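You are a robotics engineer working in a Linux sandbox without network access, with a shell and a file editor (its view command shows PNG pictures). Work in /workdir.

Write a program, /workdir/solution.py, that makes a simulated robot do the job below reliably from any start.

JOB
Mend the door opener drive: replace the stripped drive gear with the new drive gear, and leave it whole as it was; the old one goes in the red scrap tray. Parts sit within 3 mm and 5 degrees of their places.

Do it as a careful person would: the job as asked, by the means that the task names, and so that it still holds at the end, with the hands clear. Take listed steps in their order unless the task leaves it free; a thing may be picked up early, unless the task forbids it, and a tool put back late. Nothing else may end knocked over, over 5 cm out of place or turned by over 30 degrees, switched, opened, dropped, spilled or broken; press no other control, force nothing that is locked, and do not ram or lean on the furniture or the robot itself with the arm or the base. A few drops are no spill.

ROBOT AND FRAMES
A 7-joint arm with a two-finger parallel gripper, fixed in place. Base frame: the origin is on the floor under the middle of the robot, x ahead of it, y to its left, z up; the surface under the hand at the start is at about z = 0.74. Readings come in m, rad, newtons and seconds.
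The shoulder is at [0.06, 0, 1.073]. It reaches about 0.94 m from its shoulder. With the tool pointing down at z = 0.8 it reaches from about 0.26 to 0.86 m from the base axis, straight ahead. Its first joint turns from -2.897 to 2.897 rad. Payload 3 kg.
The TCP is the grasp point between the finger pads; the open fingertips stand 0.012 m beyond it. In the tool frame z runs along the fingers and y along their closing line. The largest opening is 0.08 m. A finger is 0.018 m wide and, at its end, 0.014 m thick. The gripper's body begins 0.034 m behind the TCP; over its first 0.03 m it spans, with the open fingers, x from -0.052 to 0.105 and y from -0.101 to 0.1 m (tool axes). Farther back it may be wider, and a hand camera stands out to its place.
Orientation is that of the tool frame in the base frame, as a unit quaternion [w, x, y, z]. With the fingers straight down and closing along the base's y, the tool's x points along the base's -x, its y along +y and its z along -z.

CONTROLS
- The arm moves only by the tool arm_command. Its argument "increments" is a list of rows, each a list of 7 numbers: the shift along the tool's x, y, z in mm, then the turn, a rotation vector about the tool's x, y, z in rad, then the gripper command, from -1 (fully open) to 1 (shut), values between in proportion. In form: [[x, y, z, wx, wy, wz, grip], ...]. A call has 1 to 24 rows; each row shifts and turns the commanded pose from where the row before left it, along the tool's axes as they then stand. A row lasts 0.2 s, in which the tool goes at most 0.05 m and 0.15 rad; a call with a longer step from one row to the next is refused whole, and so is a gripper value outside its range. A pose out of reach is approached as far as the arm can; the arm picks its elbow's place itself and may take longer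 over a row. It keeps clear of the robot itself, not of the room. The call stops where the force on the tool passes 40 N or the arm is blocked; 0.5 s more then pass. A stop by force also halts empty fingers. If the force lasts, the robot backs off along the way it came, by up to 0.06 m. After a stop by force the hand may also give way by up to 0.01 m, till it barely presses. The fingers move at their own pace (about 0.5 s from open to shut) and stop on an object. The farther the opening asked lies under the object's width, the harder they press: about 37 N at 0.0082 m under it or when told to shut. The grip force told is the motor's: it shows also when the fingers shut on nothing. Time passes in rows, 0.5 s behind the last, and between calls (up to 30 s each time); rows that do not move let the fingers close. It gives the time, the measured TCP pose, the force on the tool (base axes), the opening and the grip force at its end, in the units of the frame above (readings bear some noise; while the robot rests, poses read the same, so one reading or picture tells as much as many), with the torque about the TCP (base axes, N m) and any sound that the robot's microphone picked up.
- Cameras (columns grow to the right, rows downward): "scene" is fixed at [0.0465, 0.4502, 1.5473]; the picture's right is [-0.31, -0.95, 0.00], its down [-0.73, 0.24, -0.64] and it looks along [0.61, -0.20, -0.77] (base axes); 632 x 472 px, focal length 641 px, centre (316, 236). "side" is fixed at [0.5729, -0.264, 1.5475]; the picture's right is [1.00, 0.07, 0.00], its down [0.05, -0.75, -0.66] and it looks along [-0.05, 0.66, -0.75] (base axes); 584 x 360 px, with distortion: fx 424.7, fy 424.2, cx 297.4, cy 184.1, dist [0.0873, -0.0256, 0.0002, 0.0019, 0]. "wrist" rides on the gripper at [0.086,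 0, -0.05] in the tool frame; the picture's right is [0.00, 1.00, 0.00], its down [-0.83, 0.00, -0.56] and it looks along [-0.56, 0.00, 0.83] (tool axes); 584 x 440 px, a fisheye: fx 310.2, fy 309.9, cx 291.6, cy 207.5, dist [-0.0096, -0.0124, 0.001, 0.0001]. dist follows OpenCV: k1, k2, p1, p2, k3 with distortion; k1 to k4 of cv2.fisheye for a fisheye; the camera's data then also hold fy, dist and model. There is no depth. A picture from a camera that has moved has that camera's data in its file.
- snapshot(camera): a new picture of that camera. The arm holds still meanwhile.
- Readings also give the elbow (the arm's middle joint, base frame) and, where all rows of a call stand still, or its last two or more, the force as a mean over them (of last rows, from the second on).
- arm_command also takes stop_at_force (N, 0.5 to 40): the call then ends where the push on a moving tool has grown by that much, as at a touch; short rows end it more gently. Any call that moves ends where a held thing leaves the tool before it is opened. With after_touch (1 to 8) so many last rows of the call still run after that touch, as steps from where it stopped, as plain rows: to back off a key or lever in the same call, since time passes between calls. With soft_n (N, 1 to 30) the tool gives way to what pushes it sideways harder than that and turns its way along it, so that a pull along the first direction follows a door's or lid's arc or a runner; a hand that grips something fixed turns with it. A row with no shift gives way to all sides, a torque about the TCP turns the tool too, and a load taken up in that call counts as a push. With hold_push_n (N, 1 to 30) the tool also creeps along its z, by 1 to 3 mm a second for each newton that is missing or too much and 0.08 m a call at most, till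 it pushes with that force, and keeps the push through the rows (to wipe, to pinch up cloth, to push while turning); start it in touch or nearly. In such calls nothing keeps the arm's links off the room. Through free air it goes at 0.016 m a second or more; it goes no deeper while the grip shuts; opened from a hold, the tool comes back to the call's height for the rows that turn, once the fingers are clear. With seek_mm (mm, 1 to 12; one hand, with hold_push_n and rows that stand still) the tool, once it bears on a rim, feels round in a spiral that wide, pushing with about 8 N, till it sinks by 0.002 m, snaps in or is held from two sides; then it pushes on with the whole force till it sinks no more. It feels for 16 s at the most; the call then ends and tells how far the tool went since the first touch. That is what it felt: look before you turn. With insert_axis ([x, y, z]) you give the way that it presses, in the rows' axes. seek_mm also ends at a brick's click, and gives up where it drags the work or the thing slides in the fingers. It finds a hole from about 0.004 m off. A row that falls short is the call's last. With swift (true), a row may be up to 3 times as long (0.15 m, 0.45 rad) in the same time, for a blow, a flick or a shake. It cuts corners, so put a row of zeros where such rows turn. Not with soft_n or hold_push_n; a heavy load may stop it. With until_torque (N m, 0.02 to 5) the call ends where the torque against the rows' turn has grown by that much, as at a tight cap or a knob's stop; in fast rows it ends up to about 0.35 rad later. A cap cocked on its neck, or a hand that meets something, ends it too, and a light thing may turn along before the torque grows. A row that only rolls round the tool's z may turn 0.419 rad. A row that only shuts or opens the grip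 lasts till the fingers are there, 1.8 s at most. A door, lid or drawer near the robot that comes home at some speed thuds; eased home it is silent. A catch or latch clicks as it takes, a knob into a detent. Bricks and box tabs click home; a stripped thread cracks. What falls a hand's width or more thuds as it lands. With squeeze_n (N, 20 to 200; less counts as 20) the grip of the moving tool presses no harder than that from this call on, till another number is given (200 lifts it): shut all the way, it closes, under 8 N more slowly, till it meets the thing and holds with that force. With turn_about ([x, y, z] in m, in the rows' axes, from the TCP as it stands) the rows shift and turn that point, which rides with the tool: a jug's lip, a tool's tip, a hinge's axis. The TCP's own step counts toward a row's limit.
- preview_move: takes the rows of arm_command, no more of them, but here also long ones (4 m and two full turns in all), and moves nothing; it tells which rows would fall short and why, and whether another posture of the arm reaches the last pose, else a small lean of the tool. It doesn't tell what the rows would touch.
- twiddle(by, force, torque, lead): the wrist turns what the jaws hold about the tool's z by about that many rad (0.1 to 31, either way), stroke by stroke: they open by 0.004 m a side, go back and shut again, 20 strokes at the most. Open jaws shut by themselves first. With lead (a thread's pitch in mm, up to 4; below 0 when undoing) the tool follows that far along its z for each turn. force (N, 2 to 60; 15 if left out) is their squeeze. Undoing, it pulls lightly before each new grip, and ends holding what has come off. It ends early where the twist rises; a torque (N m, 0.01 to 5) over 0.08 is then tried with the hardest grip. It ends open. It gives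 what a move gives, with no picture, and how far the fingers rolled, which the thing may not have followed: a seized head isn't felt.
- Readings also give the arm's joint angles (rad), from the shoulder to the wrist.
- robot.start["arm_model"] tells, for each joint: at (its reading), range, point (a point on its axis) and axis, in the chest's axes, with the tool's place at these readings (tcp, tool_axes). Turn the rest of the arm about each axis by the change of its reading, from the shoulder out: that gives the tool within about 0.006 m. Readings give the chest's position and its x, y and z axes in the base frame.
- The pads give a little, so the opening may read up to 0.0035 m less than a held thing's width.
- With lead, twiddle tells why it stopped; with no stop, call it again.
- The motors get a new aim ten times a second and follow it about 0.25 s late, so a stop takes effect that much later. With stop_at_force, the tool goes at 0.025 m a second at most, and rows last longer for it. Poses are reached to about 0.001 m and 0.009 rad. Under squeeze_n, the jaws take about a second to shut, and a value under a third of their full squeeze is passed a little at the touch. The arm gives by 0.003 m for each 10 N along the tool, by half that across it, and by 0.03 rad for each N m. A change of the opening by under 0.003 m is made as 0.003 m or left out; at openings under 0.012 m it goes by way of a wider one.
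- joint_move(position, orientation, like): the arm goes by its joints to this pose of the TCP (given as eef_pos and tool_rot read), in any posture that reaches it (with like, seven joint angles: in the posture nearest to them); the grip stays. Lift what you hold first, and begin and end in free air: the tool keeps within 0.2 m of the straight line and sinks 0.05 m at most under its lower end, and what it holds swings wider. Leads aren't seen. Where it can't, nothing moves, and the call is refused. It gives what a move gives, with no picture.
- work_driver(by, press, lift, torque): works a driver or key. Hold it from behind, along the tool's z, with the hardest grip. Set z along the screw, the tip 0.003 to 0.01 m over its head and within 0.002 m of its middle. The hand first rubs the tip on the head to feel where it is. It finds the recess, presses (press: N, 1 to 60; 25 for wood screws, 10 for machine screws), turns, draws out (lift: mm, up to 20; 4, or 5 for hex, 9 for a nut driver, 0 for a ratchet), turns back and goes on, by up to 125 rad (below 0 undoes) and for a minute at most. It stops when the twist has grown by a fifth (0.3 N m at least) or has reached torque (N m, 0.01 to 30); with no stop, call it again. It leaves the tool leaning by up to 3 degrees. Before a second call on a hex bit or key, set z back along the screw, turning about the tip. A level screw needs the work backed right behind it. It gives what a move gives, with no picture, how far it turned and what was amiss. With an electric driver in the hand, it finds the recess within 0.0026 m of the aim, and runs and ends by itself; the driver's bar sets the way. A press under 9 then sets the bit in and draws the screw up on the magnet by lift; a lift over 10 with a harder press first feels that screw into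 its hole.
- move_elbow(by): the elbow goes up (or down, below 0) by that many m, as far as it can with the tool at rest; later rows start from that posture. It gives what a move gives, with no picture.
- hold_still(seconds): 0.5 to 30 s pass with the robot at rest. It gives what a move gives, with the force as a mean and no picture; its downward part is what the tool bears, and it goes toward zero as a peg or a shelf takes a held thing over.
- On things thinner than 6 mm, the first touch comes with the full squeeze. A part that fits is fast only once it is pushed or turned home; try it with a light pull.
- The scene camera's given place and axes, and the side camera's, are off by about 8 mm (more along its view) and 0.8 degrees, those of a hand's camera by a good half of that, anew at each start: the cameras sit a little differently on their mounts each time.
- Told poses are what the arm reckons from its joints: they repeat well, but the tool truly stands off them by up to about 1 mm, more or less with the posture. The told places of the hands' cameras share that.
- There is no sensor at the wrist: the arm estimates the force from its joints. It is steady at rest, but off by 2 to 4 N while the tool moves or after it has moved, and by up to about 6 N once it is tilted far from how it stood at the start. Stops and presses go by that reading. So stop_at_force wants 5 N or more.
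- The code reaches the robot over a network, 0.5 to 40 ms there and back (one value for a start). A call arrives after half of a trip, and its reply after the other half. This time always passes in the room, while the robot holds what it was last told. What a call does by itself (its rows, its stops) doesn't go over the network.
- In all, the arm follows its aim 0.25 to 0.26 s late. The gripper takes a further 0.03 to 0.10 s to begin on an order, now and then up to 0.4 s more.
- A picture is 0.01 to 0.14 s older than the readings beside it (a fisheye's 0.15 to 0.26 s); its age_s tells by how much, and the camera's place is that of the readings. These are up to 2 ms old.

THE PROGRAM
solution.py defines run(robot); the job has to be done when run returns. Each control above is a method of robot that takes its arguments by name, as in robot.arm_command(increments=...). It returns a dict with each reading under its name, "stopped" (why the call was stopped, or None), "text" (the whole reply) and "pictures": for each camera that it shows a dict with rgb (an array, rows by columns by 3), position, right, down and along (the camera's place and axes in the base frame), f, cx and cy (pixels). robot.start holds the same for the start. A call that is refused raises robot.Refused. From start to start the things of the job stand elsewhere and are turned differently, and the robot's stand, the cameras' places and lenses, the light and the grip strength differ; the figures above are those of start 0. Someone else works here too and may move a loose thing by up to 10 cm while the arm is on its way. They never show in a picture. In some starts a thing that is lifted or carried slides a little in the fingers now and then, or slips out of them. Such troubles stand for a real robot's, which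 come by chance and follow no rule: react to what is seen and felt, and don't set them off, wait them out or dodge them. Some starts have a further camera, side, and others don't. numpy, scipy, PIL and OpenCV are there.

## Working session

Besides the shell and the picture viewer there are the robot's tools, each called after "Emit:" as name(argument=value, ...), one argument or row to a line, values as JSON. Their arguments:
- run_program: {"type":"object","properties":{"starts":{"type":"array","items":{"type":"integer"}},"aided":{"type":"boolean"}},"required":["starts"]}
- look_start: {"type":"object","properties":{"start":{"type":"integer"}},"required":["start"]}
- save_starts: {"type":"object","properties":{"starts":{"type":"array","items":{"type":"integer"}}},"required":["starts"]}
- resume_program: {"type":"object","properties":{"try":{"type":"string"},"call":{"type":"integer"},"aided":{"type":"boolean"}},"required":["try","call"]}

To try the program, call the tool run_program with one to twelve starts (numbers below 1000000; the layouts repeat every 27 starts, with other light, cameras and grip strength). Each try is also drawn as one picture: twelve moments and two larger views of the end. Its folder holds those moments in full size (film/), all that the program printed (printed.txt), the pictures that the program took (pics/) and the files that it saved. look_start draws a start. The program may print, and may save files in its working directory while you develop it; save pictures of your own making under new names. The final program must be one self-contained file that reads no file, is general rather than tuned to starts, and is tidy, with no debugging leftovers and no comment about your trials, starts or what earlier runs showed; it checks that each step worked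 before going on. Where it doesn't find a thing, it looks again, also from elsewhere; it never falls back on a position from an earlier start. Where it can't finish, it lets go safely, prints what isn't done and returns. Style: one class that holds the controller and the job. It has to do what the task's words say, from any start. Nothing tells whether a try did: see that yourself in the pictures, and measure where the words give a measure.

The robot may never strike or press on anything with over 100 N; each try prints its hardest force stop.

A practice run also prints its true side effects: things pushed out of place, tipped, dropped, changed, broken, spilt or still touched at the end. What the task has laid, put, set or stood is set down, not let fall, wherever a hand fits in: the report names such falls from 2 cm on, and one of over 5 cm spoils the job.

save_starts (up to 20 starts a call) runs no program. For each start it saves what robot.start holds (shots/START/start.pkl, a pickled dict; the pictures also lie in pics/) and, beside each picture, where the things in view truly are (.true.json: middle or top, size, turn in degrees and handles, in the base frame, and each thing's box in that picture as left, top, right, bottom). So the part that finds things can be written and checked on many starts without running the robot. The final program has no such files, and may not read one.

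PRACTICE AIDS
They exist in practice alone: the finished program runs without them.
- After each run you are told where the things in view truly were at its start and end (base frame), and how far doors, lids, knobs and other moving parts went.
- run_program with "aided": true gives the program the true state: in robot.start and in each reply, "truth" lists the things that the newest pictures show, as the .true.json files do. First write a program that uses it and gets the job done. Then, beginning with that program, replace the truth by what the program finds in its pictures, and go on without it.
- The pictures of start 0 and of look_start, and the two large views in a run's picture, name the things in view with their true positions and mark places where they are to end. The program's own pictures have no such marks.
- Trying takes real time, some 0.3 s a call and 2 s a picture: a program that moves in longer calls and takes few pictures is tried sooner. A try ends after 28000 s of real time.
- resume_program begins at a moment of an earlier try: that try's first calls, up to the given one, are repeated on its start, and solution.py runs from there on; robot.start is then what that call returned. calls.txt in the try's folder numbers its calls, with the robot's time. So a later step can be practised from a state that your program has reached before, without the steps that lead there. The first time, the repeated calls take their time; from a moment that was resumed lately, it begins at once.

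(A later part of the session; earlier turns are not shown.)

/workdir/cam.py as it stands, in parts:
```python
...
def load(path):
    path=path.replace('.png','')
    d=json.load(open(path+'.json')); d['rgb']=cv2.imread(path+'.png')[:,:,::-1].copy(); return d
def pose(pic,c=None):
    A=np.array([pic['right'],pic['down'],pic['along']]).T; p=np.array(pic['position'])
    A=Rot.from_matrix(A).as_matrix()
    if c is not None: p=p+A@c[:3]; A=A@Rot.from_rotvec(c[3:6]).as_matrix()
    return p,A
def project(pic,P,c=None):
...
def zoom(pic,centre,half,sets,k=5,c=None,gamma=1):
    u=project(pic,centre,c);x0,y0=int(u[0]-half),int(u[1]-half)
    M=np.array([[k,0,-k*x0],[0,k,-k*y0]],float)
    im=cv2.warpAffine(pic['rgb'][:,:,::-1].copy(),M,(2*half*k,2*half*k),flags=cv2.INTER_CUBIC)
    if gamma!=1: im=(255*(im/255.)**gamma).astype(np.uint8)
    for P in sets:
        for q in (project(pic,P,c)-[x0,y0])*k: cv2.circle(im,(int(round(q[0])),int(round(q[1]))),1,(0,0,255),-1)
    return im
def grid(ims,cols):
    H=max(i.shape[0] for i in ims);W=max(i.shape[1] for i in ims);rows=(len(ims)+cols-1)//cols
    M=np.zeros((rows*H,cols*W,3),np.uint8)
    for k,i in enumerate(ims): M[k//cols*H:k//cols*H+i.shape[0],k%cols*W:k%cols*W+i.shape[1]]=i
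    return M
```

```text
look limit gear t 281.7 [0.354 0.51  0.75 ] yaw -45.0 tilt 0 in tool [ 1.6  0.  61.7] o 0.0437 F [0.0, 1.5, 0.8] seen True
gripped limit gear t 289.3 [0.354 0.51  0.75 ] yaw -45.0 tilt 0 in tool [ 0.2 -0.3 12. ] o 0.02 F [0.9, 1.2, 1.1] seen True
lifted limit gear t 293.8 [0.354 0.51  0.8  ] yaw -45.0 tilt 0 in tool [-0.   0.2 12. ] o 0.02 F [-0.1, 2.5, 0.3] seen True
over limit gear t 298.6 [0.495 0.395 0.9  ] yaw -45.0 tilt 0 in tool [ 0.4 -0.3 11.8] o 0.02 F [1.1, 2.0, 2.1] seen True
   seat [0.5 0.2 0.7] [1.0, 1.8, 1.1]
seated limit gear t 304.9 [0.496 0.396 0.849] yaw -45.0 tilt 0 in tool [-0.3 -0.5 12.2] o 0.02 F [1.0, 1.8, 1.1] seen True
left limit gear t 308.0 [0.496 0.396 0.849] yaw -45.0 tilt 0 in tool [-1.4 -0.9 70.4] o 0.0382 F [2.2, 1.9, 0.4] seen True
look retainer cap t 313.7 [0.326 0.425 0.748] yaw -45.0 tilt 0 in tool [ 0.5  0.2 54.5] o 0.0442 F [-1.0, 0.3, 2.3] seen True
gripped retainer cap t 320.4 [0.326 0.425 0.749] yaw -45.0 tilt 0 in tool [-0.1  0.1  4.7] o 0.0221 F [-0.7, 1.8, 1.2] seen True
lifted retainer cap t 324.8 [0.326 0.425 0.798] yaw -45.0 tilt 0 in tool [-0.3 -0.   5.4] o 0.0221 F [-1.1, 1.2, -0.8] seen True
over retainer cap t 329.6 [0.495 0.396 0.898] yaw -45.0 tilt 0 in tool [-0.3  0.2  5.5] o 0.0221 F [0.9, 2.1, 1.3] seen True
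   seat [ 0.3 -0.3 -0.5] [-0.6, 1.7, 0.1]
   press [ 0.3 -0.1 -0.6] [-2.3, 0.5, 5.8]
   press [ 0.3 -0.1 -0.7] [-3.7, -0.9, 9.9]
   press [ 0.2  0.  -0.7] [-2.4, -0.8, 13.4]
   press [ 0.1  0.  -0.9] [-1.8, -1.3, 18.9]
   TEXT ['heard: snap']
   press [-0.1  0.  -2. ] [-3.1, -2.7, 22.1]
seated retainer cap t 340.4 [0.495 0.396 0.869] yaw -45.0 tilt 0 in tool [-0.1 -0.1  3.5] o 0.0221 F [-0.5, 2.2, 0.0] seen True
left retainer cap t 343.3 [0.495 0.396 0.869] yaw -45.0 tilt 0 in tool [-0.1  0.2 50.8] o 0.038 F [0.6, 0.4, 0.8] seen True

start 26: the program ran to its end; ended at 344 s after 268 calls; force stops 0; side effects: none; picture: runs/009_start26/film.png
truly, at the start (base frame, m): new drive gear middle [0.461, 0.667, 0.756], turned -120.0 degrees; shaft collar middle [0.495, 0.396, 0.831], turned -45.0 degrees; limit gear middle [0.495, 0.396, 0.849], turned -45.0 degrees; retainer cap middle [0.495, 0.396, 0.869], turned -45.0 degrees; stripped drive gear middle [0.495, 0.396, 0.806], turned -135.0 degrees; red scrap tray top [0.718, 0.153, 0.744], turned -30.0 degrees
truly, at the end (base frame, m): new drive gear middle [0.495, 0.396, 0.806], turned -135.0 degrees; shaft collar middle [0.495, 0.396, 0.831], turned -45.0 degrees; limit gear middle [0.495, 0.396, 0.849], turned -45.0 degrees; retainer cap middle [0.495, 0.396, 0.869], turned -45.0 degrees; stripped drive gear middle [0.718, 0.152, 0.76], turned -22.0 degrees; red scrap tray top [0.718, 0.153, 0.744], turned -30.0 degrees; leaflet middle [0.772, 0.487, 0.873], turned -28.0 degrees; scrap tray middle [0.718, 0.153, 0.754], turned -30.0 degrees
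r t 251.5 [0.269 0.482 0.748] yaw -45.0 tilt 1 in tool [ 0.1 -0.   9.5] o 0.0207 F [-0.6, -0.6, 0.4] seen True
lifted shaft collar t 255.9 [0.269 0.482 0.798] yaw -45.0 tilt 1 in tool [ 0.3 -0.1  9.3] o 0.0207 F [-0.8, -1.2, -2.0] seen True
over shaft collar t 261.3 [0.494 0.396 0.899] yaw -45.0 tilt 1 in tool [-0.1  0.5  9.6] o 0.0207 F [-1.5, -1.0, -0.9] seen True
   seat [0.5 0.4 0.3] [-0.9, -1.0, -0.2]
seated shaft collar t 270.6 [0.496 0.396 0.831] yaw -45.0 tilt 0 in tool [-0.1 -0.6  9.3] o 0.0207 F [-0.9, -1.0, -0.2] seen True
left shaft collar t 274.1 [0.495 0.396 0.831] yaw -45.0 tilt 0 in tool [ 0.1  0.1 89.1] o 0.0377 F [-1.3, -0.5, -0.1] seen True
look limit gear t 279.7 [0.353 0.51  0.75 ] yaw -45.0 tilt 0 in tool [ 0.6 -0.2 62. ] o 0.0437 F [0.2, -1.5, -0.4] seen True
gripped limit gear t 287.8 [0.353 0.51  0.75 ] yaw -45.0 tilt 0 in tool [-0.2 -0.1 11.8] o 0.0202 F [-0.2, -1.2, 0.8] seen True
lifted limit gear t 292.2 [0.353 0.51  0.799] yaw -45.0 tilt 0 in tool [-0.1 -0.2 12.2] o 0.0202 F [-0.6, -0.2, -1.8] seen True
over limit gear t 297.0 [0.496 0.396 0.9  ] yaw -45.0 tilt 0 in tool [-0.1 -0.3 11.6] o 0.0202 F [-0.4, -0.9, 0.6] seen True
   seat [0.2 0.4 0.2] [-1.0, -0.2, 1.8]
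seated limit gear t 302.5 [0.495 0.396 0.849] yaw -45.0 tilt 0 in tool [ 0.4 -0.2 11.7] o 0.0202 F [-1.0, -0.2, 1.8] seen True
left limit gear t 305.6 [0.495 0.396 0.849] yaw -45.0 tilt 0 in tool [-0.2 -0.5 70.9] o 0.0381 F [-0.4, -0.7, -1.7] seen True
look retainer cap t 311.3 [0.325 0.424 0.748] yaw -45.0 tilt 0 in tool [ 0.   0.8 55.2] o 0.0441 F [-1.9, 0.0, -0.2] seen True
gripped retainer cap t 318.8 [0.326 0.424 0.749] yaw -45.0 tilt 0 in tool [-1.1  0.2  5.3] o 0.022 F [-0.5, -0.1, -0.2] seen True
lifted retainer cap t 323.2 [0.326 0.424 0.798] yaw -45.0 tilt 0 in tool [-0.7  0.   5.8] o 0.022 F [-1.0, -1.0, -1.0] seen True
over retainer cap t 328.0 [0.496 0.397 0.898] yaw -45.0 tilt 0 in tool [-1.6 -0.   5.9] o 0.022 F [-1.1, -0.9, -0.3] seen True
   OFF [0.0012 0.0011 0.    ]
   seat [-0.2  0.6  1.3] [-0.2, -0.7, 0.6]
   press [0.1 0.8 1.2] [-0.6, -0.9, 4.0]
   press [0.2 0.9 1.1] [-0.6, -1.2, 9.5]
   press [0.3 0.8 1. ] [-2.0, -2.6, 13.8]
   TEXT ['heard: snap']
   press [ 0.3  0.4 -0.1] [-1.1, -2.3, 15.8]
seated retainer cap t 340.1 [0.495 0.396 0.869] yaw -45.0 tilt 0 in tool [-1.1 -0.2  5.4] o 0.022 F [1.2, -2.7, 0.9] seen True
left retainer cap t 343.0 [0.495 0.396 0.869] yaw -45.0 tilt 0 in tool [-0.8 -0.8 51.1] o 0.038 F [-0.2, -0.6, -1.4] seen True

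start 1: the program ran to its end; ended at 195 s after 155 calls; force stops 0; side effects: none; picture: runs/009_start1/film.png
truly, at the start (base frame, m): new drive gear middle [0.425, 0.734, 0.756], turned -157.0 degrees; shaft collar middle [0.53, 0.502, 0.831], turned -45.0 degrees; limit gear middle [0.53, 0.502, 0.849], turned -45.0 degrees; retainer cap middle [0.53, 0.502, 0.869], turned -45.0 degrees; stripped drive gear middle [0.53, 0.502, 0.806], turned -135.0 degrees; red scrap tray top [0.731, 0.228, 0.744], turned -23.0 degrees
truly, at the end (base frame, m): new drive gear middle [0.425, 0.734, 0.756], turned -157.0 degrees; shaft collar middle [0.304, 0.587, 0.748], turned -45.0 degrees; limit gear middle [0.379, 0.626, 0.75], turned -41.0 degrees; retainer cap middle [0.36, 0.531, 0.748], turned -45.0 degrees; stripped drive gear middle [0.732, 0.229, 0.76], turned -149.0 degrees; red scrap tray top [0.731, 0.228, 0.744], turned -23.0 degrees; gear grease can middle [0.438, 1.075, 0.77], turned -37.0 degrees; leaflet middle [0.774, 0.637, 0.873], turned -44.0 degrees
 reach, approached as far as the arm can: row 1 (row 1: the arm is stretched; short by 0.011 m and 0.07 rad)']
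   TEXT ['out of reach, approached as far as the arm can: row 1 (row 1: the arm is stretched; short by 0.011 m and 0.07 rad)']
   TEXT ['out of reach, approached as far as the arm can: row 9 (row 9: the arm is stretched; short by 0.005 m and 0.0 rad)']
gripped new drive gear t 174.3 [0.425 0.734 0.756] yaw -157.0 tilt 0 in tool [-14.7  -3.2  34.5] o 0.0 F [0.0, -0.5, -0.2] seen True
lifted new drive gear t 178.7 [0.425 0.734 0.756] yaw -157.0 tilt 0 in tool [-15.1  -2.3  84.2] o 0.0 F [-0.7, -0.1, 0.2] seen True
   SHORT [-0.01098369  0.00145224  0.0163    ] [1.0, 0.878, 0.333, 1.456, -0.337, 0.852, -0.747]
carried new drive gear t 184.4 [0.425 0.734 0.756] yaw -157.0 tilt 0 in tool [  47.3 -145.8   63.7] o 0.0 F [-0.9, 0.5, 1.6] seen True
   touch [-10.9   1.8   9.8]
put new drive gear t 190.2 [0.425 0.734 0.756] yaw -157.0 tilt 0 in tool [  47.6 -145.7   83.2] o 0.0445 F [-0.1, 0.5, -0.3] seen True
   TEXT ['out of reach, approached as far as the arm can: row 4 (row 4: the arm is stretched; short by 0.007 m and 0.035 rad)']
   TEXT ['out of reach, approached as far as the arm can: row 2 (row 2: the arm is stretched; short by 0.009 m and 0.0 rad)']
   SHORT [-0.07732742 -0.02577652  0.094     ] [1.251, 1.271, 0.096, 0.414, -0.398, 1.665, -0.953]
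look new drive gear t 195.2 [0.425 0.734 0.756] yaw -157.0 tilt 0 in tool [-28.5 -75.6 162. ] o 0.0445 F [-0.1, 0.2, -0.6] seen True
Traceback (most recent call last):
  File "solution.py", line 161, in run
    try: j.work()
         ~~~~~~^^
  File "solution.py", line 154, in work
    s.pick(new,s.T[new]['yaw']-65,40);s.mount(new,.79,n+115,40)
    ~~~~~~^^^^^^^^^^^^^^^^^^^^^^^^^^^
  File "solution.py", line 96, in pick
    s.settle(look,H,tilt);s.move(p,H,tilt,step=.005,stop_at_force=8)
    ~~~~~~~~^^^^^^^^^^^^^
  File "solution.py", line 52, in settle
    s.send([(s.aim+e*.8,Rot.from_rotvec(r.as_rotvec()*.6).as_matrix()@s.aimR)]*2)
    ~~~~~~^^^^^^^^^^^^^^^^^^^^^^^^^^^^^^^^^^^^^^^^^^^^^^^^^^^^^^^^^^^^^^^^^^^^^^^
  File "solution.py", line 27, in send
    s.state=s.robot.arm_command(increments=rows,**k)
            ~~~~~~~~~~~~~~~~~~~^^^^^^^^^^^^^^^^^^^^^
Refused: row 1 steps farther than a row can; nothing moved

start 2: the program ran to its end; ended at 362 s after 278 calls; force stops 2, the hardest at 56 N; side effects: none; picture: runs/009_start2/film.png
truly, at the start (base frame, m): new drive gear middle [0.393, 0.642, 0.756], turned 93.0 degrees; shaft collar middle [0.495, 0.396, 0.831], turned -45.0 degrees; limit gear middle [0.495, 0.396, 0.849], turned -45.0 degrees; retainer cap middle [0.495, 0.396, 0.869], turned -45.0 degrees; stripped drive gear middle [0.495, 0.396, 0.806], turned -135.0 degrees; red scrap tray top [0.684, 0.145, 0.744], turned -51.0 degrees
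truly, at the end (base frame, m): new drive gear middle [0.495, 0.396, 0.806], turned -137.0 degrees; shaft collar middle [0.541, 0.363, 0.76], turned -115.0 degrees; limit gear middle [0.595, 0.463, 0.754], turned 94.0 degrees; retainer cap middle [0.274, 0.773, 0.752], turned -63.0 degrees; stripped drive gear middle [0.683, 0.146, 0.76], turned -22.0 degrees; red scrap tray top [0.684, 0.145, 0.744], turned -51.0 degrees; leaflet middle [0.742, 0.524, 0.873], turned -27.0 degrees; scrap tray middle [0.684, 0.145, 0.754], turned -51.0 degrees
] seen True
   TEXT ['stops so far: 2, the hardest at 56 N']
   TEXT ['stops so far: 2, the hardest at 56 N']
   TEXT ['stops so far: 2, the hardest at 56 N']
   TEXT ['stops so far: 2, the hardest at 56 N']
   TEXT ['stops so far: 2, the hardest at 56 N']
   TEXT ['stops so far: 2, the hardest at 56 N']
gripped retainer cap t 328.9 [0.324 0.425 0.749] yaw -45.0 tilt 0 in tool [0.8 0.6 5. ] o 0.0218 F [0.9, 0.7, 0.1] seen True
   TEXT ['stops so far: 2, the hardest at 56 N']
   TEXT ['stops so far: 2, the hardest at 56 N']
lifted retainer cap t 333.3 [0.324 0.425 0.798] yaw -45.0 tilt 0 in tool [0.6 0.2 5.8] o 0.0218 F [0.7, 0.7, 0.5] seen True
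   TEXT ['stops so far: 2, the hardest at 56 N']
   STOP stopped in row 6: the held thing left the tool; the commanded pose is now the measured one
   TEXT ['stops so far: 2, the hardest at 56 N']
over retainer cap t 338.0 [0.334 0.653 0.752] yaw -63.0 tilt 90 in tool [-69.3 295.3 151.2] o 0.0 F [0.4, -0.9, 3.3] seen True
   OFF [-0.1606  0.2566  0.    ]
   TEXT ['stops so far: 2, the hardest at 56 N']
   TEXT ['stops so far: 2, the hardest at 56 N']
   TEXT ['stops so far: 2, the hardest at 56 N']
   seat [-0.6  0.9 -4.2] [0.7, 0.1, 0.1]
   TEXT ['stops so far: 2, the hardest at 56 N']
   press [-0.6  0.7 -6.2] [0.3, 0.0, 1.2]
   TEXT ['stops so far: 2, the hardest at 56 N']
   press [-0.8  0.8 -8.3] [1.3, -0.3, 0.7]
   TEXT ['stops so far: 2, the hardest at 56 N']
   press [ -0.6   0.7 -11.1] [0.3, -0.8, 0.6]
   TEXT ['stops so far: 2, the hardest at 56 N']
   press [  0.4   0.7 -13.8] [1.1, 0.8, 0.2]
   TEXT ['stops so far: 2, the hardest at 56 N']
   press [  0.3   0.7 -16.4] [0.8, 0.6, 0.7]
   TEXT ['stops so far: 2, the hardest at 56 N']
   press [  0.5   0.7 -18.8] [1.0, 0.7, 0.9]
   TEXT ['stops so far: 2, the hardest at 56 N']
   press [  0.4   0.5 -20.9] [0.5, 1.0, 0.4]
   TEXT ['stops so far: 2, the hardest at 56 N']
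   press [  0.5   0.5 -23. ] [0.5, 0.7, 0.6]
   TEXT ['stops so far: 2, the hardest at 56 N']
   press [  0.4   1.  -25.7] [1.3, 0.9, -0.1]
   TEXT ['stops so far: 2, the hardest at 56 N']
seated retainer cap t 355.1 [0.274 0.773 0.752] yaw -63.0 tilt 90 in tool [-176.   717.1   96.3] o 0.0 F [1.4, 0.2, 0.3] seen True
   TEXT ['stops so far: 2, the hardest at 56 N']
   TEXT ['stops so far: 2, the hardest at 56 N']
left retainer cap t 358.5 [0.274 0.773 0.752] yaw -63.0 tilt 90 in tool [-177.1  718.2  167.4] o 0.038 F [0.5, 0.5, -0.4] seen True
   TEXT ['stops so far: 2, the hardest at 56 N']

start 5: the program ran to its end; ended at 337 s after 265 calls; force stops 0; side effects: none; picture: runs/009_start5/film.png
truly, at the start (base frame, m): new drive gear middle [0.304, 0.499, 0.756], turned -146.0 degrees; shaft collar middle [0.46, 0.361, 0.831], turned -45.0 degrees; limit gear middle [0.46, 0.361, 0.849], turned -45.0 degrees; retainer cap middle [0.46, 0.361, 0.869], turned -45.0 degrees; stripped drive gear middle [0.46, 0.361, 0.806], turned -135.0 degrees; red scrap tray top [0.617, 0.104, 0.744], turned -73.0 degrees; leaflet middle [0.604, 0.557, 0.873], turned -36.0 degrees
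truly, at the end (base frame, m): new drive gear middle [0.46, 0.361, 0.806], turned -135.0 degrees; shaft collar middle [0.46, 0.361, 0.831], turned -45.0 degrees; limit gear middle [0.46, 0.361, 0.849], turned -45.0 degrees; retainer cap middle [0.46, 0.361, 0.869], turned -45.0 degrees; stripped drive gear middle [0.618, 0.104, 0.76], turned -25.0 degrees; red scrap tray top [0.617, 0.104, 0.744], turned -73.0 degrees; leaflet middle [0.604, 0.557, 0.873], turned -36.0 degrees; scrap tray middle [0.617, 0.104, 0.754], turned -73.0 degrees
True
lifted shaft collar t 248.9 [0.162 0.517 0.798] yaw -45.0 tilt 0 in tool [0.4 0.8 8.9] o 0.0207 F [1.3, 0.8, 0.1] seen True
over shaft collar t 254.8 [0.461 0.36  0.897] yaw -45.0 tilt 0 in tool [ 0.3 -0.3  9.3] o 0.0207 F [0.9, 0.9, 2.2] seen True
   seat [ 0.3 -0.2  0.3] [0.8, 1.0, 1.8]
seated shaft collar t 262.1 [0.46  0.361 0.831] yaw -45.0 tilt 0 in tool [0.1 0.3 9.3] o 0.0207 F [0.8, 1.0, 1.8] seen True
left shaft collar t 265.5 [0.46  0.361 0.831] yaw -45.0 tilt 0 in tool [ 0.4 -0.5 89.3] o 0.0378 F [1.1, 1.0, 0.5] seen True
look limit gear t 271.6 [0.219 0.46  0.75 ] yaw -45.0 tilt 0 in tool [-0.5 -0.7 63.1] o 0.0437 F [0.1, -0.1, 1.2] seen True
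gripped limit gear t 279.5 [0.218 0.46  0.75 ] yaw -45.0 tilt 0 in tool [ 0.5  0.4 11.8] o 0.0203 F [1.2, -0.4, 2.0] seen True
lifted limit gear t 283.9 [0.218 0.46  0.8  ] yaw -45.0 tilt 0 in tool [ 0.4  0.4 12. ] o 0.0203 F [1.5, 0.4, 0.9] seen True
over limit gear t 289.0 [0.46  0.361 0.896] yaw -45.0 tilt 0 in tool [-0.4  0.1 16.3] o 0.0199 F [0.4, 0.4, 0.3] seen True
   seat [0.  0.  4.4] [0.9, 0.0, 1.9]
seated limit gear t 294.1 [0.46  0.361 0.849] yaw -45.0 tilt 0 in tool [-0.   0.  15.9] o 0.0199 F [0.9, 0.0, 1.9] seen True
left limit gear t 297.2 [0.46  0.361 0.849] yaw -45.0 tilt 0 in tool [-0.5  0.6 70.9] o 0.0378 F [1.7, 0.2, 0.0] seen True
look retainer cap t 302.8 [0.29  0.39  0.748] yaw -45.0 tilt 0 in tool [ 0.7 -0.3 55.8] o 0.0437 F [1.6, 1.0, 1.5] seen True
gripped retainer cap t 307.5 [0.29  0.39  0.749] yaw -45.0 tilt 0 in tool [-0.4 -0.   4.9] o 0.0218 F [1.6, 0.9, 1.6] seen True
lifted retainer cap t 311.9 [0.289 0.39  0.798] yaw -45.0 tilt 0 in tool [0.4 0.3 5.8] o 0.0218 F [1.5, 1.0, 1.2] seen True
over retainer cap t 316.6 [0.46  0.361 0.898] yaw -45.0 tilt 0 in tool [-0.2 -0.1  5.6] o 0.0218 F [0.3, 1.6, 1.3] seen True
   seat [ 0.4 -0.3  8. ] [0.8, 1.9, 2.0]
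   press [ 0.2 -0.2  6. ] [0.4, 2.4, 1.6]
   press [ 0.3 -0.2  3.7] [0.8, 1.5, 1.6]
   press [ 0.  -0.2  1.3] [-2.0, -1.1, 2.9]
   press [-0.1 -0.1  1.1] [-2.0, -1.7, 8.8]
   press [-0.1 -0.1  1.1] [-3.2, -2.9, 13.0]
   press [-0.1 -0.1  1. ] [-2.1, -2.6, 16.7]
   press [-0.2 -0.1  0.9] [-1.1, -2.9, 22.3]
   TEXT ['heard: snap']
   press [-0.2 -0.7 -0.2] [-1.5, -3.6, 26.2]
seated retainer cap t 332.6 [0.46  0.361 0.869] yaw -45.0 tilt 0 in tool [-0.6  0.3  5.3] o 0.0218 F [0.7, 0.7, 0.3] seen True
left retainer cap t 335.4 [0.46  0.361 0.869] yaw -45.0 tilt 0 in tool [-0.5 -0.1 51.6] o 0.0378 F [1.2, 0.9, 2.0] seen True

start 6: the program ran to its end; ended at 359 s after 267 calls; force stops 0; side effects: none; picture: runs/009_start6/film.png
truly, at the start (base frame, m): new drive gear middle [0.467, 0.543, 0.756], turned 115.0 degrees; shaft collar middle [0.601, 0.431, 0.831], turned -45.0 degrees; limit gear middle [0.601, 0.431, 0.849], turned -45.0 degrees; retainer cap middle [0.601, 0.431, 0.869], turned -45.0 degrees; stripped drive gear middle [0.601, 0.431, 0.806], turned -135.0 degrees; red scrap tray top [0.802, 0.212, 0.744], turned -40.0 degrees
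truly, at the end (base frame, m): new drive gear middle [0.474, 0.558, 0.756], turned -134.0 degrees; shaft collar middle [0.601, 0.431, 0.82], turned -46.0 degrees; limit gear middle [0.601, 0.431, 0.838], turned -44.0 degrees; retainer cap middle [0.601, 0.431, 0.869], turned -45.0 degrees; stripped drive gear middle [0.803, 0.212, 0.76], turned -19.0 degrees; red scrap tray top [0.802, 0.212, 0.744], turned -40.0 degrees; leaflet middle [0.737, 0.672, 0.873], turned -61.0 degrees; scrap tray middle [0.802, 0.212, 0.754], turned -40.0 degrees
ar t 263.3 [0.388 0.672 0.748] yaw -45.0 tilt 0 in tool [0.5 0.5 9.9] o 0.0209 F [1.0, 2.0, 1.0] seen True
lifted shaft collar t 267.8 [0.388 0.672 0.798] yaw -45.0 tilt 0 in tool [0.8 0.7 9.8] o 0.0209 F [-1.1, 1.3, -1.9] seen True
over shaft collar t 273.6 [0.599 0.43  0.899] yaw -45.0 tilt 0 in tool [ 1.4 -0.   9.7] o 0.0209 F [-0.4, 1.3, -0.1] seen True
   OFF [-0.001  -0.0011  0.    ]
   seat [-0.2 -0.1 46.6] [-0.5, 1.0, -0.6]
seated shaft collar t 279.7 [0.601 0.432 0.877] yaw -45.0 tilt 0 in tool [0.6 0.6 9.6] o 0.0209 F [-0.5, 1.0, -0.6] seen True
left shaft collar t 282.4 [0.601 0.431 0.82 ] yaw -46.0 tilt 4 in tool [ 2.2 -0.1 99.9] o 0.0378 F [0.4, 0.8, -2.3] seen True
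look limit gear t 288.9 [0.318 0.573 0.75 ] yaw -45.0 tilt 0 in tool [ 0.1  0.6 59.8] o 0.0436 F [-0.5, 1.2, 2.4] seen True
gripped limit gear t 296.5 [0.318 0.573 0.75 ] yaw -45.0 tilt 0 in tool [-0.8 -0.4 11.7] o 0.0202 F [-0.1, 1.2, 1.1] seen True
lifted limit gear t 301.0 [0.318 0.573 0.799] yaw -45.0 tilt 0 in tool [-1.2  0.  12.1] o 0.0202 F [0.3, 1.8, 0.1] seen True
over limit gear t 306.6 [0.601 0.432 0.9  ] yaw -45.0 tilt 0 in tool [-1.   0.5 12.5] o 0.0202 F [-0.2, 1.5, 1.0] seen True
   seat [-0.3 -0.2 -4.4] [0.3, 1.7, 1.9]
seated limit gear t 314.7 [0.601 0.431 0.844] yaw -45.0 tilt 0 in tool [-0.4 -0.  12.1] o 0.0202 F [0.3, 1.7, 1.9] seen True
left limit gear t 317.8 [0.601 0.431 0.838] yaw -44.0 tilt 3 in tool [-0.8  0.3 82.4] o 0.0382 F [0.0, 2.4, -1.0] seen True
look retainer cap t 324.1 [0.376 0.517 0.748] yaw -45.0 tilt 0 in tool [ 0.5 -0.1 54.6] o 0.0443 F [-0.1, 1.7, 1.2] seen True
gripped retainer cap t 331.7 [0.376 0.517 0.749] yaw -45.0 tilt 0 in tool [0.1 0.5 4.9] o 0.022 F [-0.2, 0.8, 0.8] seen True
lifted retainer cap t 336.2 [0.376 0.517 0.798] yaw -45.0 tilt 0 in tool [0.1 0.4 5.5] o 0.022 F [0.5, 1.1, -1.4] seen True
over retainer cap t 341.6 [0.6   0.43  0.898] yaw -45.0 tilt 0 in tool [0.5 0.1 5.6] o 0.022 F [-0.8, 1.5, 1.4] seen True
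   seat [0.1 0.7 1.1] [0.2, -0.5, 1.4]
   press [0.3 0.9 1.1] [-0.3, -0.9, 4.9]
   press [0.4 0.9 1. ] [-2.7, -3.0, 10.3]
   press [0.3 0.7 1. ] [0.0, -0.6, 12.7]
   press [0.3 0.8 0.9] [-1.2, -1.6, 16.2]
   TEXT ['heard: snap']
   press [ 0.3  0.3 -0.1] [-2.3, -2.7, 20.1]
seated retainer cap t 354.8 [0.601 0.431 0.869] yaw -45.0 tilt 0 in tool [0.4 0.  5.4] o 0.022 F [-0.8, -3.0, 2.9] seen True
left retainer cap t 357.7 [0.601 0.431 0.869] yaw -45.0 tilt 0 in tool [ 0.9 -0.3 51.2] o 0.0382 F [0.2, 0.2, -1.6] seen True
```

```bash
cd /workdir; python3 - <<'E'
import re,glob
for k in [3,4,11,17,18,21,23,26,1,2,5,6]:
    print('== start',k)
    last={};ref=None;lost=0
    for l in open(f'runs/009_start{k}/printed.txt'):
        m=re.match(r'(\w+) ([a-z ]+) t ([\d.]+) \[(.*?)\] yaw (\S+) tilt (\d+) in tool \[(.*?)\] o (\S+)',l)
        if 'STOP' in l or 'MOVED' in l: print('   ',l.strip()[:70]); continue
        if 'heard' in l and 'pop' not in l and 'snap' not in l: print('   ',l.strip()[:70]); continue
        if not m: continue
        tag,name,t,c,yaw,tilt,it,o=m.groups();c=[float(x) for x in c.split()];it=[float(x) for x in it.split()]
        if tag=='gripped': ref=it;lost=0
        if tag=='look' and name in last and max(abs(a-b) for a,b in zip(c,last[name]))>.003: print('  moved',name,t,last[name],c,'yaw',yaw,'tilt',tilt)
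        if tag in('lifted','carried','over','tray') and ref and not lost and (max(abs(a-b) for a,b in zip(it,ref))>1.7 or int(tilt)>1):
            print('  ',tag,name,t,'d',[round(a-b,1) for a,b in zip(it,ref)],'at',c,'yaw',yaw,'tilt',tilt,'o',o);ref=it;lost=float(o)<.005
        last[name]=c
E
```

```text
== start 3
    STOP stopped in row 15: the held thing left the tool; the commanded po
   carried limit gear 83.8 d [-99.5, -359.9, -121.0] at [0.672, 0.431, 0.901] yaw -45.0 tilt 0 o 0.0
    STOP stopped in row 22: the held thing left the tool; the commanded po
   carried new drive gear 198.4 d [-0.5, 11.0, 30.6] at [0.479, 0.498, 0.756] yaw -16.0 tilt 0 o 0.0
    STOP stopped in row 12: the held thing left the tool; the commanded po
   lifted new drive gear 223.0 d [-33.7, 3.6, 39.1] at [0.484, 0.5, 0.756] yaw -16.0 tilt 0 o 0.0
== start 4
    STOP stopped in row 9: the held thing left the tool; the commanded pos
   lifted new drive gear 217.4 d [54.2, -6.0, 113.2] at [0.407, 0.692, 0.756] yaw 121.0 tilt 0 o 0.0
   over retainer cap 324.1 d [-0.1, 0.8, 2.6] at [0.494, 0.467, 0.896] yaw -45.0 tilt 0 o 0.0216
== start 11
== start 17
== start 18
   carried limit gear 82.8 d [0.4, 0.3, 2.6] at [0.48, 0.34, 0.777] yaw -90.0 tilt 0 o 0.02
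   lifted shaft collar 104.1 d [-0.3, 0.3, 3.1] at [0.58, -0.02, 0.894] yaw -90.0 tilt 0 o 0.0205
    STOP stopped in row 6: the held thing left the tool; the commanded pos
   over retainer cap 313.4 d [-2.8, 231.4, 151.7] at [0.583, 0.211, 0.748] yaw 29.0 tilt 180 o 0.0
== start 21
    STOP stopped in row 5: the held thing left the tool; the commanded pos
   carried retainer cap 53.5 d [-14.5, -26.2, 49.2] at [0.32, 0.45, 0.748] yaw -7.0 tilt 0 o 0.0
    STOP stopped in row 3: the held thing left the tool; the commanded pos
   carried limit gear 79.7 d [-57.8, -56.8, 105.0] at [0.399, 0.517, 0.756] yaw -53.0 tilt 134 o 0.0
    STOP stopped in row 11: the held thing left the tool; the commanded po
   tray stripped drive gear 145.4 d [-161.8, -32.1, 28.2] at [0.59, 0.239, 0.756] yaw 168.0 tilt 0 o 0.0
== start 23
   lifted new drive gear 219.6 d [-7.1, -0.1, 7.5] at [0.312, 0.61, 0.797] yaw -124.0 tilt 0 o 0.0278
== start 26
  moved new drive gear 199.9 [0.311, 0.609, 0.756] [0.37, 0.65, 0.756] yaw -113.0 tilt 0
    MOVED new drive gear
== start 1
    STOP stopped in row 4: the held thing left the tool; the commanded pos
   carried limit gear 82.7 d [0.1, 13.1, 80.6] at [0.379, 0.625, 0.752] yaw -40.0 tilt 6 o 0.0
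   lifted new drive gear 178.7 d [-0.4, 0.9, 49.7] at [0.425, 0.734, 0.756] yaw -157.0 tilt 0 o 0.0
== start 2
    STOP stopped in row 8: the held thing left the tool; the commanded pos
   carried shaft collar 107.8 d [-22.4, -54.1, 26.4] at [0.323, 0.458, 0.751] yaw -107.0 tilt 90 o 0.0
  moved new drive gear 173.1 [0.393, 0.642, 0.756] [0.312, 0.612, 0.756] yaw 92.0 tilt 0
    MOVED new drive gear
    STOP stopped in row 3: the held thing left the tool; the commanded pos
   carried new drive gear 200.1 d [4.8, -0.2, 102.5] at [0.222, 0.522, 0.757] yaw -124.0 tilt 0 o 0.0
   lifted shaft collar 271.6 d [-0.6, 0.3, -0.1] at [0.322, 0.458, 0.801] yaw -135.0 tilt 90 o 0.0158
   over shaft collar 276.6 d [0.4, -0.3, 0.0] at [0.494, 0.396, 0.901] yaw -135.0 tilt 90 o 0.0158
    STOP stopped in row 2: the force on the tool passed its limit at 56 N 
    STOP stopped in row 2: the force on the tool passed its limit at 52 N 
    STOP stopped in row 6: the held thing left the tool; the commanded pos
   over retainer cap 338.0 d [-70.1, 294.7, 146.2] at [0.334, 0.653, 0.752] yaw -63.0 tilt 90 o 0.0
== start 5
    STOP stopped in row 4: the held thing left the tool; the commanded pos
   carried new drive gear 189.8 d [-12.6, 10.5, 31.4] at [0.317, 0.493, 0.756] yaw -123.0 tilt 0 o 0.0
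   over limit gear 289.0 d [-0.9, -0.3, 4.5] at [0.46, 0.361, 0.896] yaw -45.0 tilt 0 o 0.0199
== start 6
    STOP stopped in row 5: the held thing left the tool; the commanded pos
   over new drive gear 231.0 d [-221.4, -75.8, 11.3] at [0.474, 0.558, 0.756] yaw -134.0 tilt 0 o 0.0
```

```bash
cd /workdir; cat kin.py; cat > show1.py <<'E'
from cam import *
ims=[]
for k in (11,17,5,6):
    L=pickle.load(open(f'runs/009_start{k}/log.pkl','rb'))
    for tag in ('put:retainer cap','put:limit gear','put:shaft collar','put:new drive gear','put:stripped drive gear'):
        l=[l for l in L if l['tag']==tag][0];t=[t for t in l['truth'] if t['name']==tag[4:]][0]
        big='drive' in tag
        ims.append(cv2.resize(zoom(l['pic'],np.array(t['centre']),90 if big else 50,[],k=3,gamma=.7),(270,270),interpolation=cv2.INTER_AREA))
cv2.imwrite('v/a.png',grid(ims,5))
E
python3 show1.py
```

```text
import numpy as np, pickle
from scipy.spatial.transform import Rotation as Rot
from scipy.optimize import least_squares
from lib import *
d=pickle.load(open('/workdir/shots/0/start.pkl','rb')); M=d['arm_model']
at=np.array(M['at']);rng=np.array(M['range']);P=np.array(M['point'])+[0,0,1.073];A=np.array(M['axis']);A/=np.linalg.norm(A,axis=1)[:,None]
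tcp=np.array(M['tcp'])+[0,0,1.073];TA=np.array(M['tool_axes']).T
def rod(a,t):
    K=np.array([[0,-a[2],a[1]],[a[2],0,-a[0]],[-a[1],a[0],0]]);return np.eye(3)+np.sin(t)*K+(1-np.cos(t))*K@K
def fk(q,full=False):
    R=np.eye(3);t=np.zeros(3);pts=[];ax=[]
    for i in range(7):
        pts.append(R@P[i]+t);ax.append(R@A[i])
        Ri=rod(A[i],q[i]-at[i]); t=R@(P[i]-Ri@P[i])+t; R=R@Ri
    if full: return R@tcp+t,R@TA,np.array(pts),np.array(ax)
    return R@tcp+t,R@TA
def ik(p,R,q3,q0):
    def f(x):
        q=np.insert(x,2,q3);a,b=fk(q)
        return np.r_[a-p,0.3*Rot.from_matrix(b@R.T).as_rotvec()]
    r=least_squares(f,np.delete(q0,2),method='lm');return np.insert(r.x,2,q3),np.linalg.norm(r.fun)
def margin(q): return np.minimum(q-rng[:,0],rng[:,1]-q)
if __name__=='__main__':
    print(fk([0.764, 0.452, -0.115, 2.573, -0.007, -0.574, -3.065]))
    np.set_printoptions(precision=2,suppress=True,linewidth=200)
    for name,p in [('near shaft',[.495,.325,.822]),('shaft18',[.58,-.02,.822]),('far shaft',[.672,.431,.822]),('tray far',[.8,.24,.776]),('tray near',[.6,.15,.776]),('stage',[.40,.45,.773])]:
        p=np.array(p);az=np.degrees(np.arctan2(p[1],p[0]-.06));print(name,az)
        for rel in [0,-30,-45,-60,-75,-90,-120,-150,-180]:
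            R=down(az+rel+180,-40);out=[]
            for q3 in [-0.6,-0.3,0,0.3,0.6]:
                q,e=ik(p,R,q3,np.array([np.radians(az)-q3*.8,.5,q3,2,0,.6,-np.radians(rel+180)]))
                m=margin(q);out.append(f'{m.min():5.2f}(j{m.argmin()+1})'+('X' if e>1e-3 else ' '))
                if q3==0:qq=q
            print('  ',rel,*out,qq)
```

View /workdir/v/a.png

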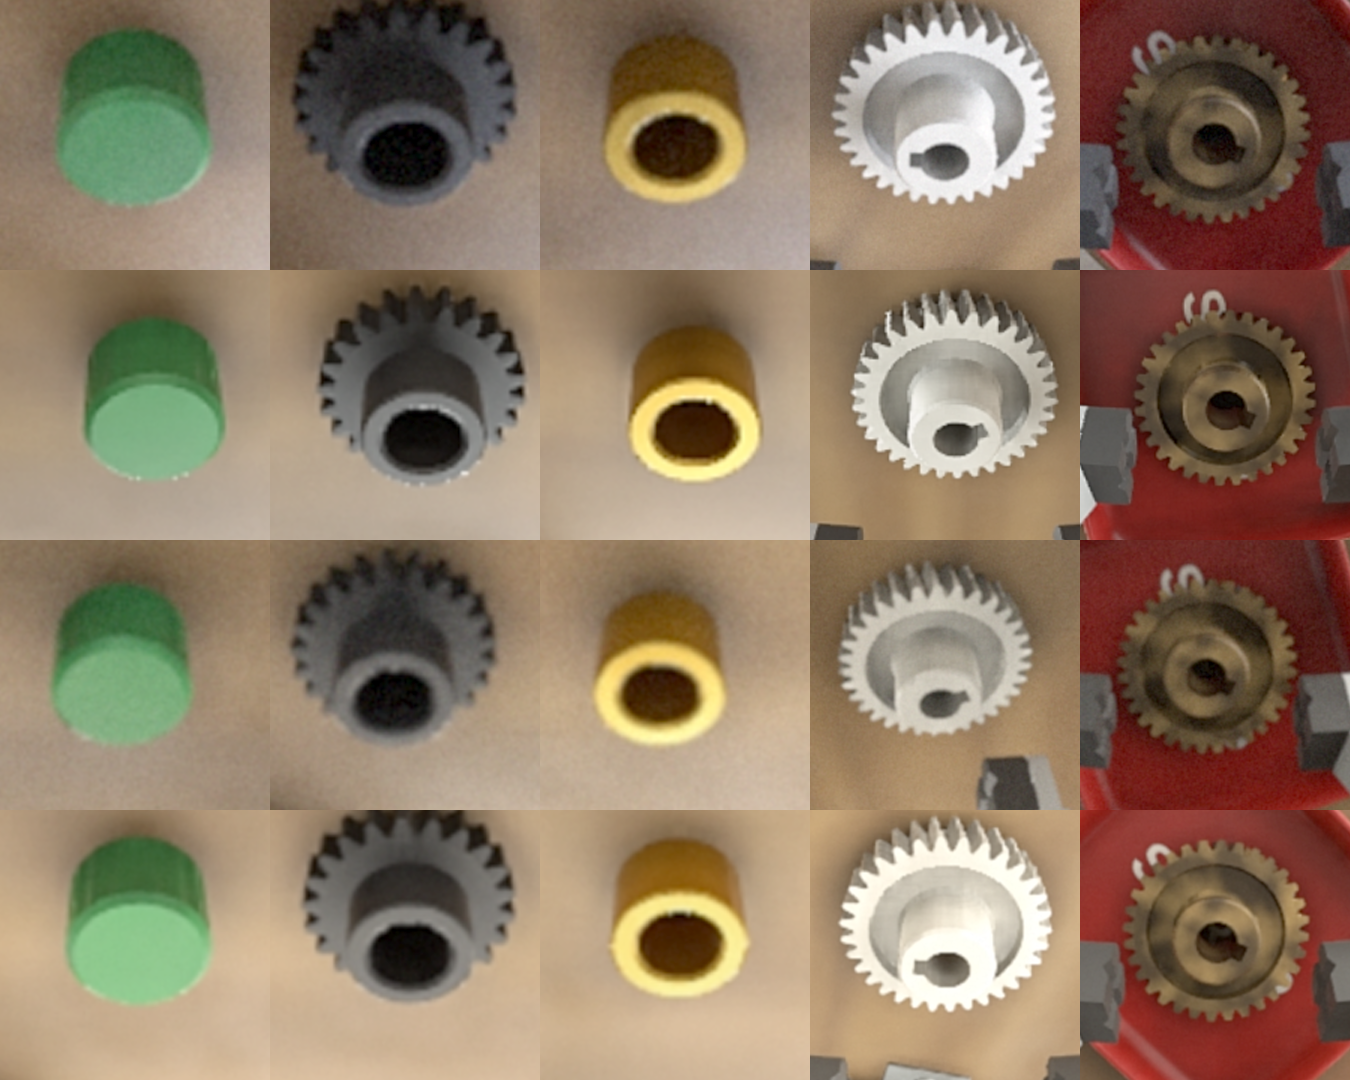

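```bash
cd /workdir; cat > show1.py <<'E'
from cam import *
ims=[]
for k in (2,18):
    L=pickle.load(open(f'runs/009_start{k}/log.pkl','rb'))
    ims+=[l['pic']['rgb'][:,:,::-1] for l in L if l['tag']=='over']
for k,tag in ((21,'carried:limit gear'),(2,'look:shaft collar'),(21,'tray:stripped drive gear')):
    L=pickle.load(open(f'runs/009_start{k}/log.pkl','rb'))
    ims.append([l for l in L if l['tag']==tag][-1]['pic']['rgb'][:,:,::-1])
cv2.imwrite('v/a.png',cv2.resize(grid(ims,3),None,fx=.85,fy=.85,interpolation=cv2.INTER_AREA))
E
python3 show1.py
```

```text
(no output)
```

View /workdir/v/a.png

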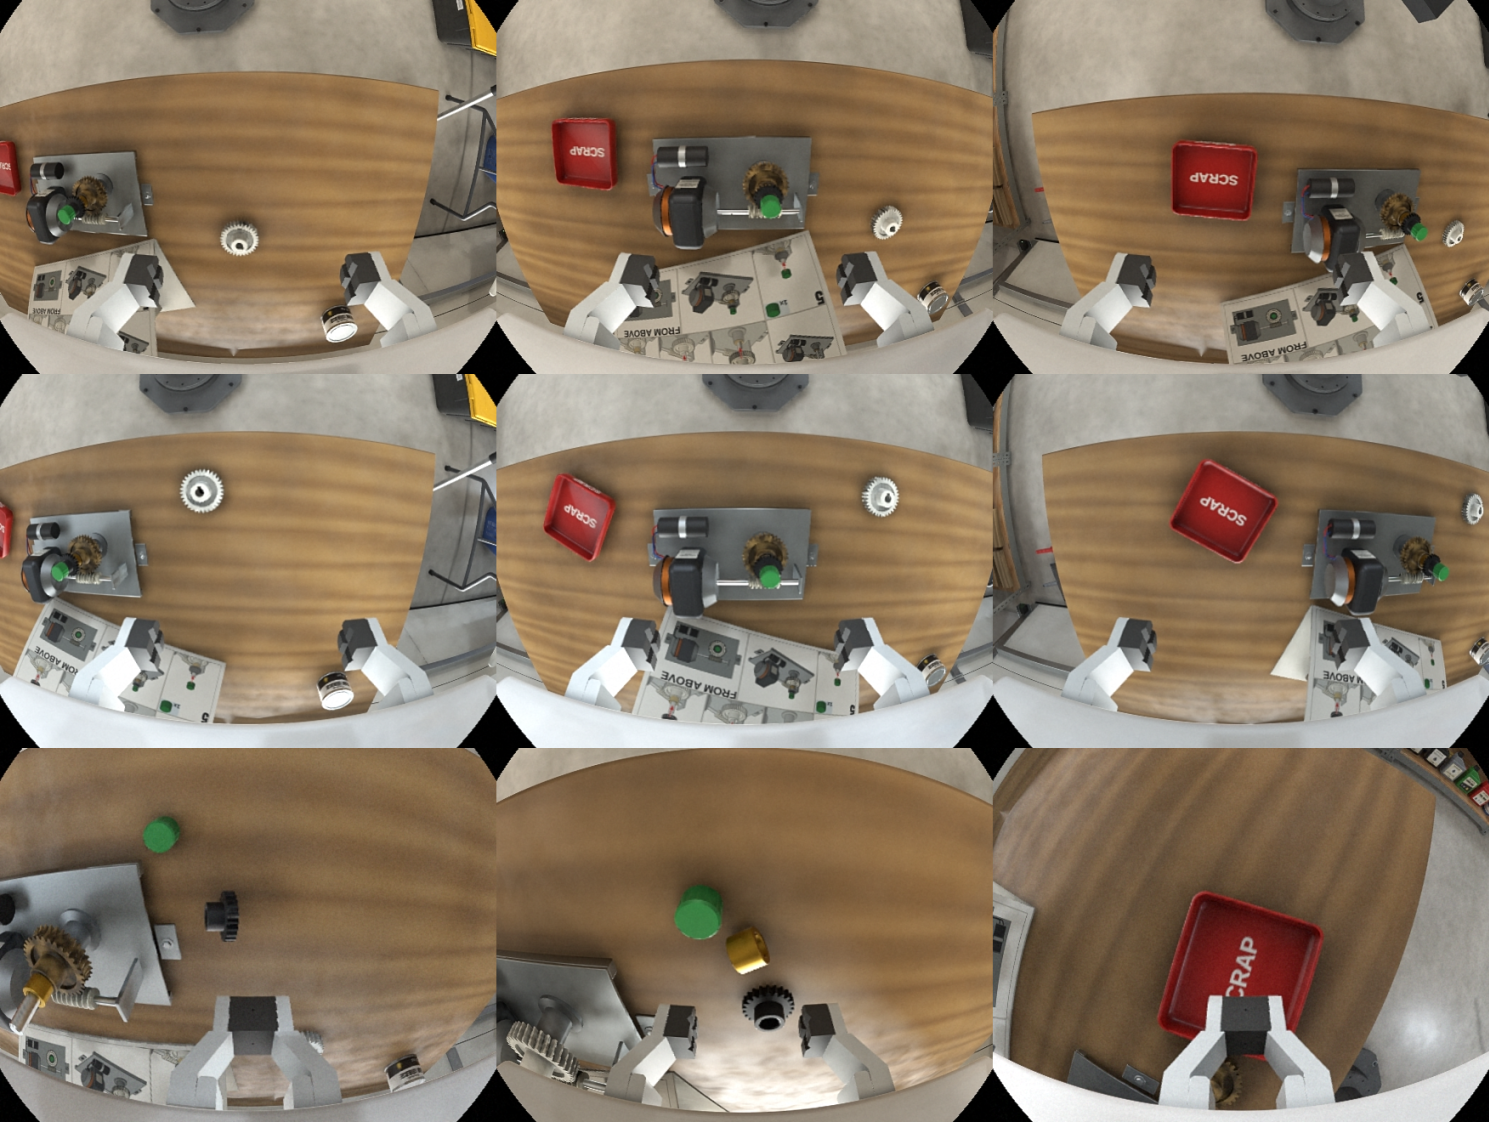

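```bash
cd /workdir; cat > st1.py <<'E'
from cam import *
np.set_printoptions(precision=2,suppress=True,linewidth=200)
def col(px):
    px=np.log(px.astype(float)+4);return np.c_[px[:,0]-px[:,1],px[:,1]-px[:,2],px.mean(1)]
def patch(pic,P,r):
    u=project(pic,P);y,x=np.mgrid[:440,:584];return col(pic['rgb'][np.hypot(x-u[0],y-u[1])<r])
def q(c): return ' '.join('%5.2f/%5.2f/%5.2f'%tuple(np.percentile(c[:,i],[10,50,90])) for i in range(3))
out={}
for k in [3,4,11,17,18,21,23,26,1,2,5,6]:
    L=pickle.load(open(f'runs/009_start{k}/log.pkl','rb'));T={t['name']:t for l in L[:9] for t in l['truth']}
    S=np.array(T['retainer cap']['centre'])*[1,1,0];y=T['retainer cap']['yaw'];U=np.array([np.cos(np.radians(y)),np.sin(np.radians(y)),0]);N=np.cross([0,0,1],U)
    pic=L[1]['pic'];w=patch(pic,S-N*.12+[0,0,.74],25);ref=np.median(w,0)*[0,0,1]
    out.setdefault('wood',[]).append(w-ref);out.setdefault('ref',[]).append(w)
    out.setdefault('plate',[]).append(patch(pic,S-N*.03+U*.055+[0,0,.752],6)-ref)
    out.setdefault('floor',[]).append(patch(pic,S-N*.22+[0,0,.74],6)-ref)
    for l in L:
        if l['tag'].startswith('put:') or l['tag'].startswith('find'):
            n=l['tag'].split(':')[1];t=[t for t in l['truth'] if t['name']==n]
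            if not t: continue
            c=np.array(t[0]['centre']);d=np.linalg.norm(c-l['pic']['position'])
            if project(l['pic'],c)[1]>270 or d>.3: continue
            out.setdefault(n,[]).append(patch(l['pic'],c,t[0]['size'][0]*.3/d*310)-ref)
for n,v in out.items():
    m=np.array([np.median(c,0) for c in v]);print('%-20s'%n,q(np.vstack(v)),'| medians',m.min(0),m.max(0))
E
python3 st1.py
```

```text
wood                  0.18/ 0.25/ 0.29  0.28/ 0.37/ 0.42 -0.08/ 0.00/ 0.11 | medians [0.06 0.07 0.  ] [0.3  0.42 0.  ]
ref                   0.18/ 0.25/ 0.29  0.28/ 0.37/ 0.42  4.26/ 4.56/ 4.92 | medians [0.06 0.07 4.11] [0.3  0.42 4.93]
plate                -0.05/ 0.01/ 0.05 -0.01/ 0.05/ 0.10 -0.18/-0.01/ 0.29 | medians [-0.06 -0.01 -0.33] [0.05 0.1  0.32]
floor                 0.00/ 0.06/ 0.09  0.02/ 0.10/ 0.15 -0.20/ 0.20/ 0.44 | medians [-0.02 -0.01 -0.25] [0.14 0.17 0.48]
retainer cap         -0.69/-0.54/-0.45  0.39/ 0.47/ 0.62 -0.30/ 0.05/ 0.29 | medians [-0.66  0.38 -0.13] [-0.47  0.58  0.61]
limit gear           -0.05/ 0.04/ 0.16 -0.06/ 0.05/ 0.16 -2.70/-1.13/-0.02 | medians [-0.06 -0.05 -1.67] [ 0.1   0.1  -0.02]
shaft collar          0.17/ 0.49/ 0.83  0.69/ 1.16/ 1.72 -2.17/-1.42/ 0.40 | medians [ 0.25  0.81 -2.11] [ 0.75  1.5  -0.27]
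new drive gear       -0.02/ 0.03/ 0.07  0.01/ 0.08/ 0.14 -0.04/ 0.54/ 0.93 | medians [-0.03  0.01  0.2 ] [0.08 0.13 0.89]
```

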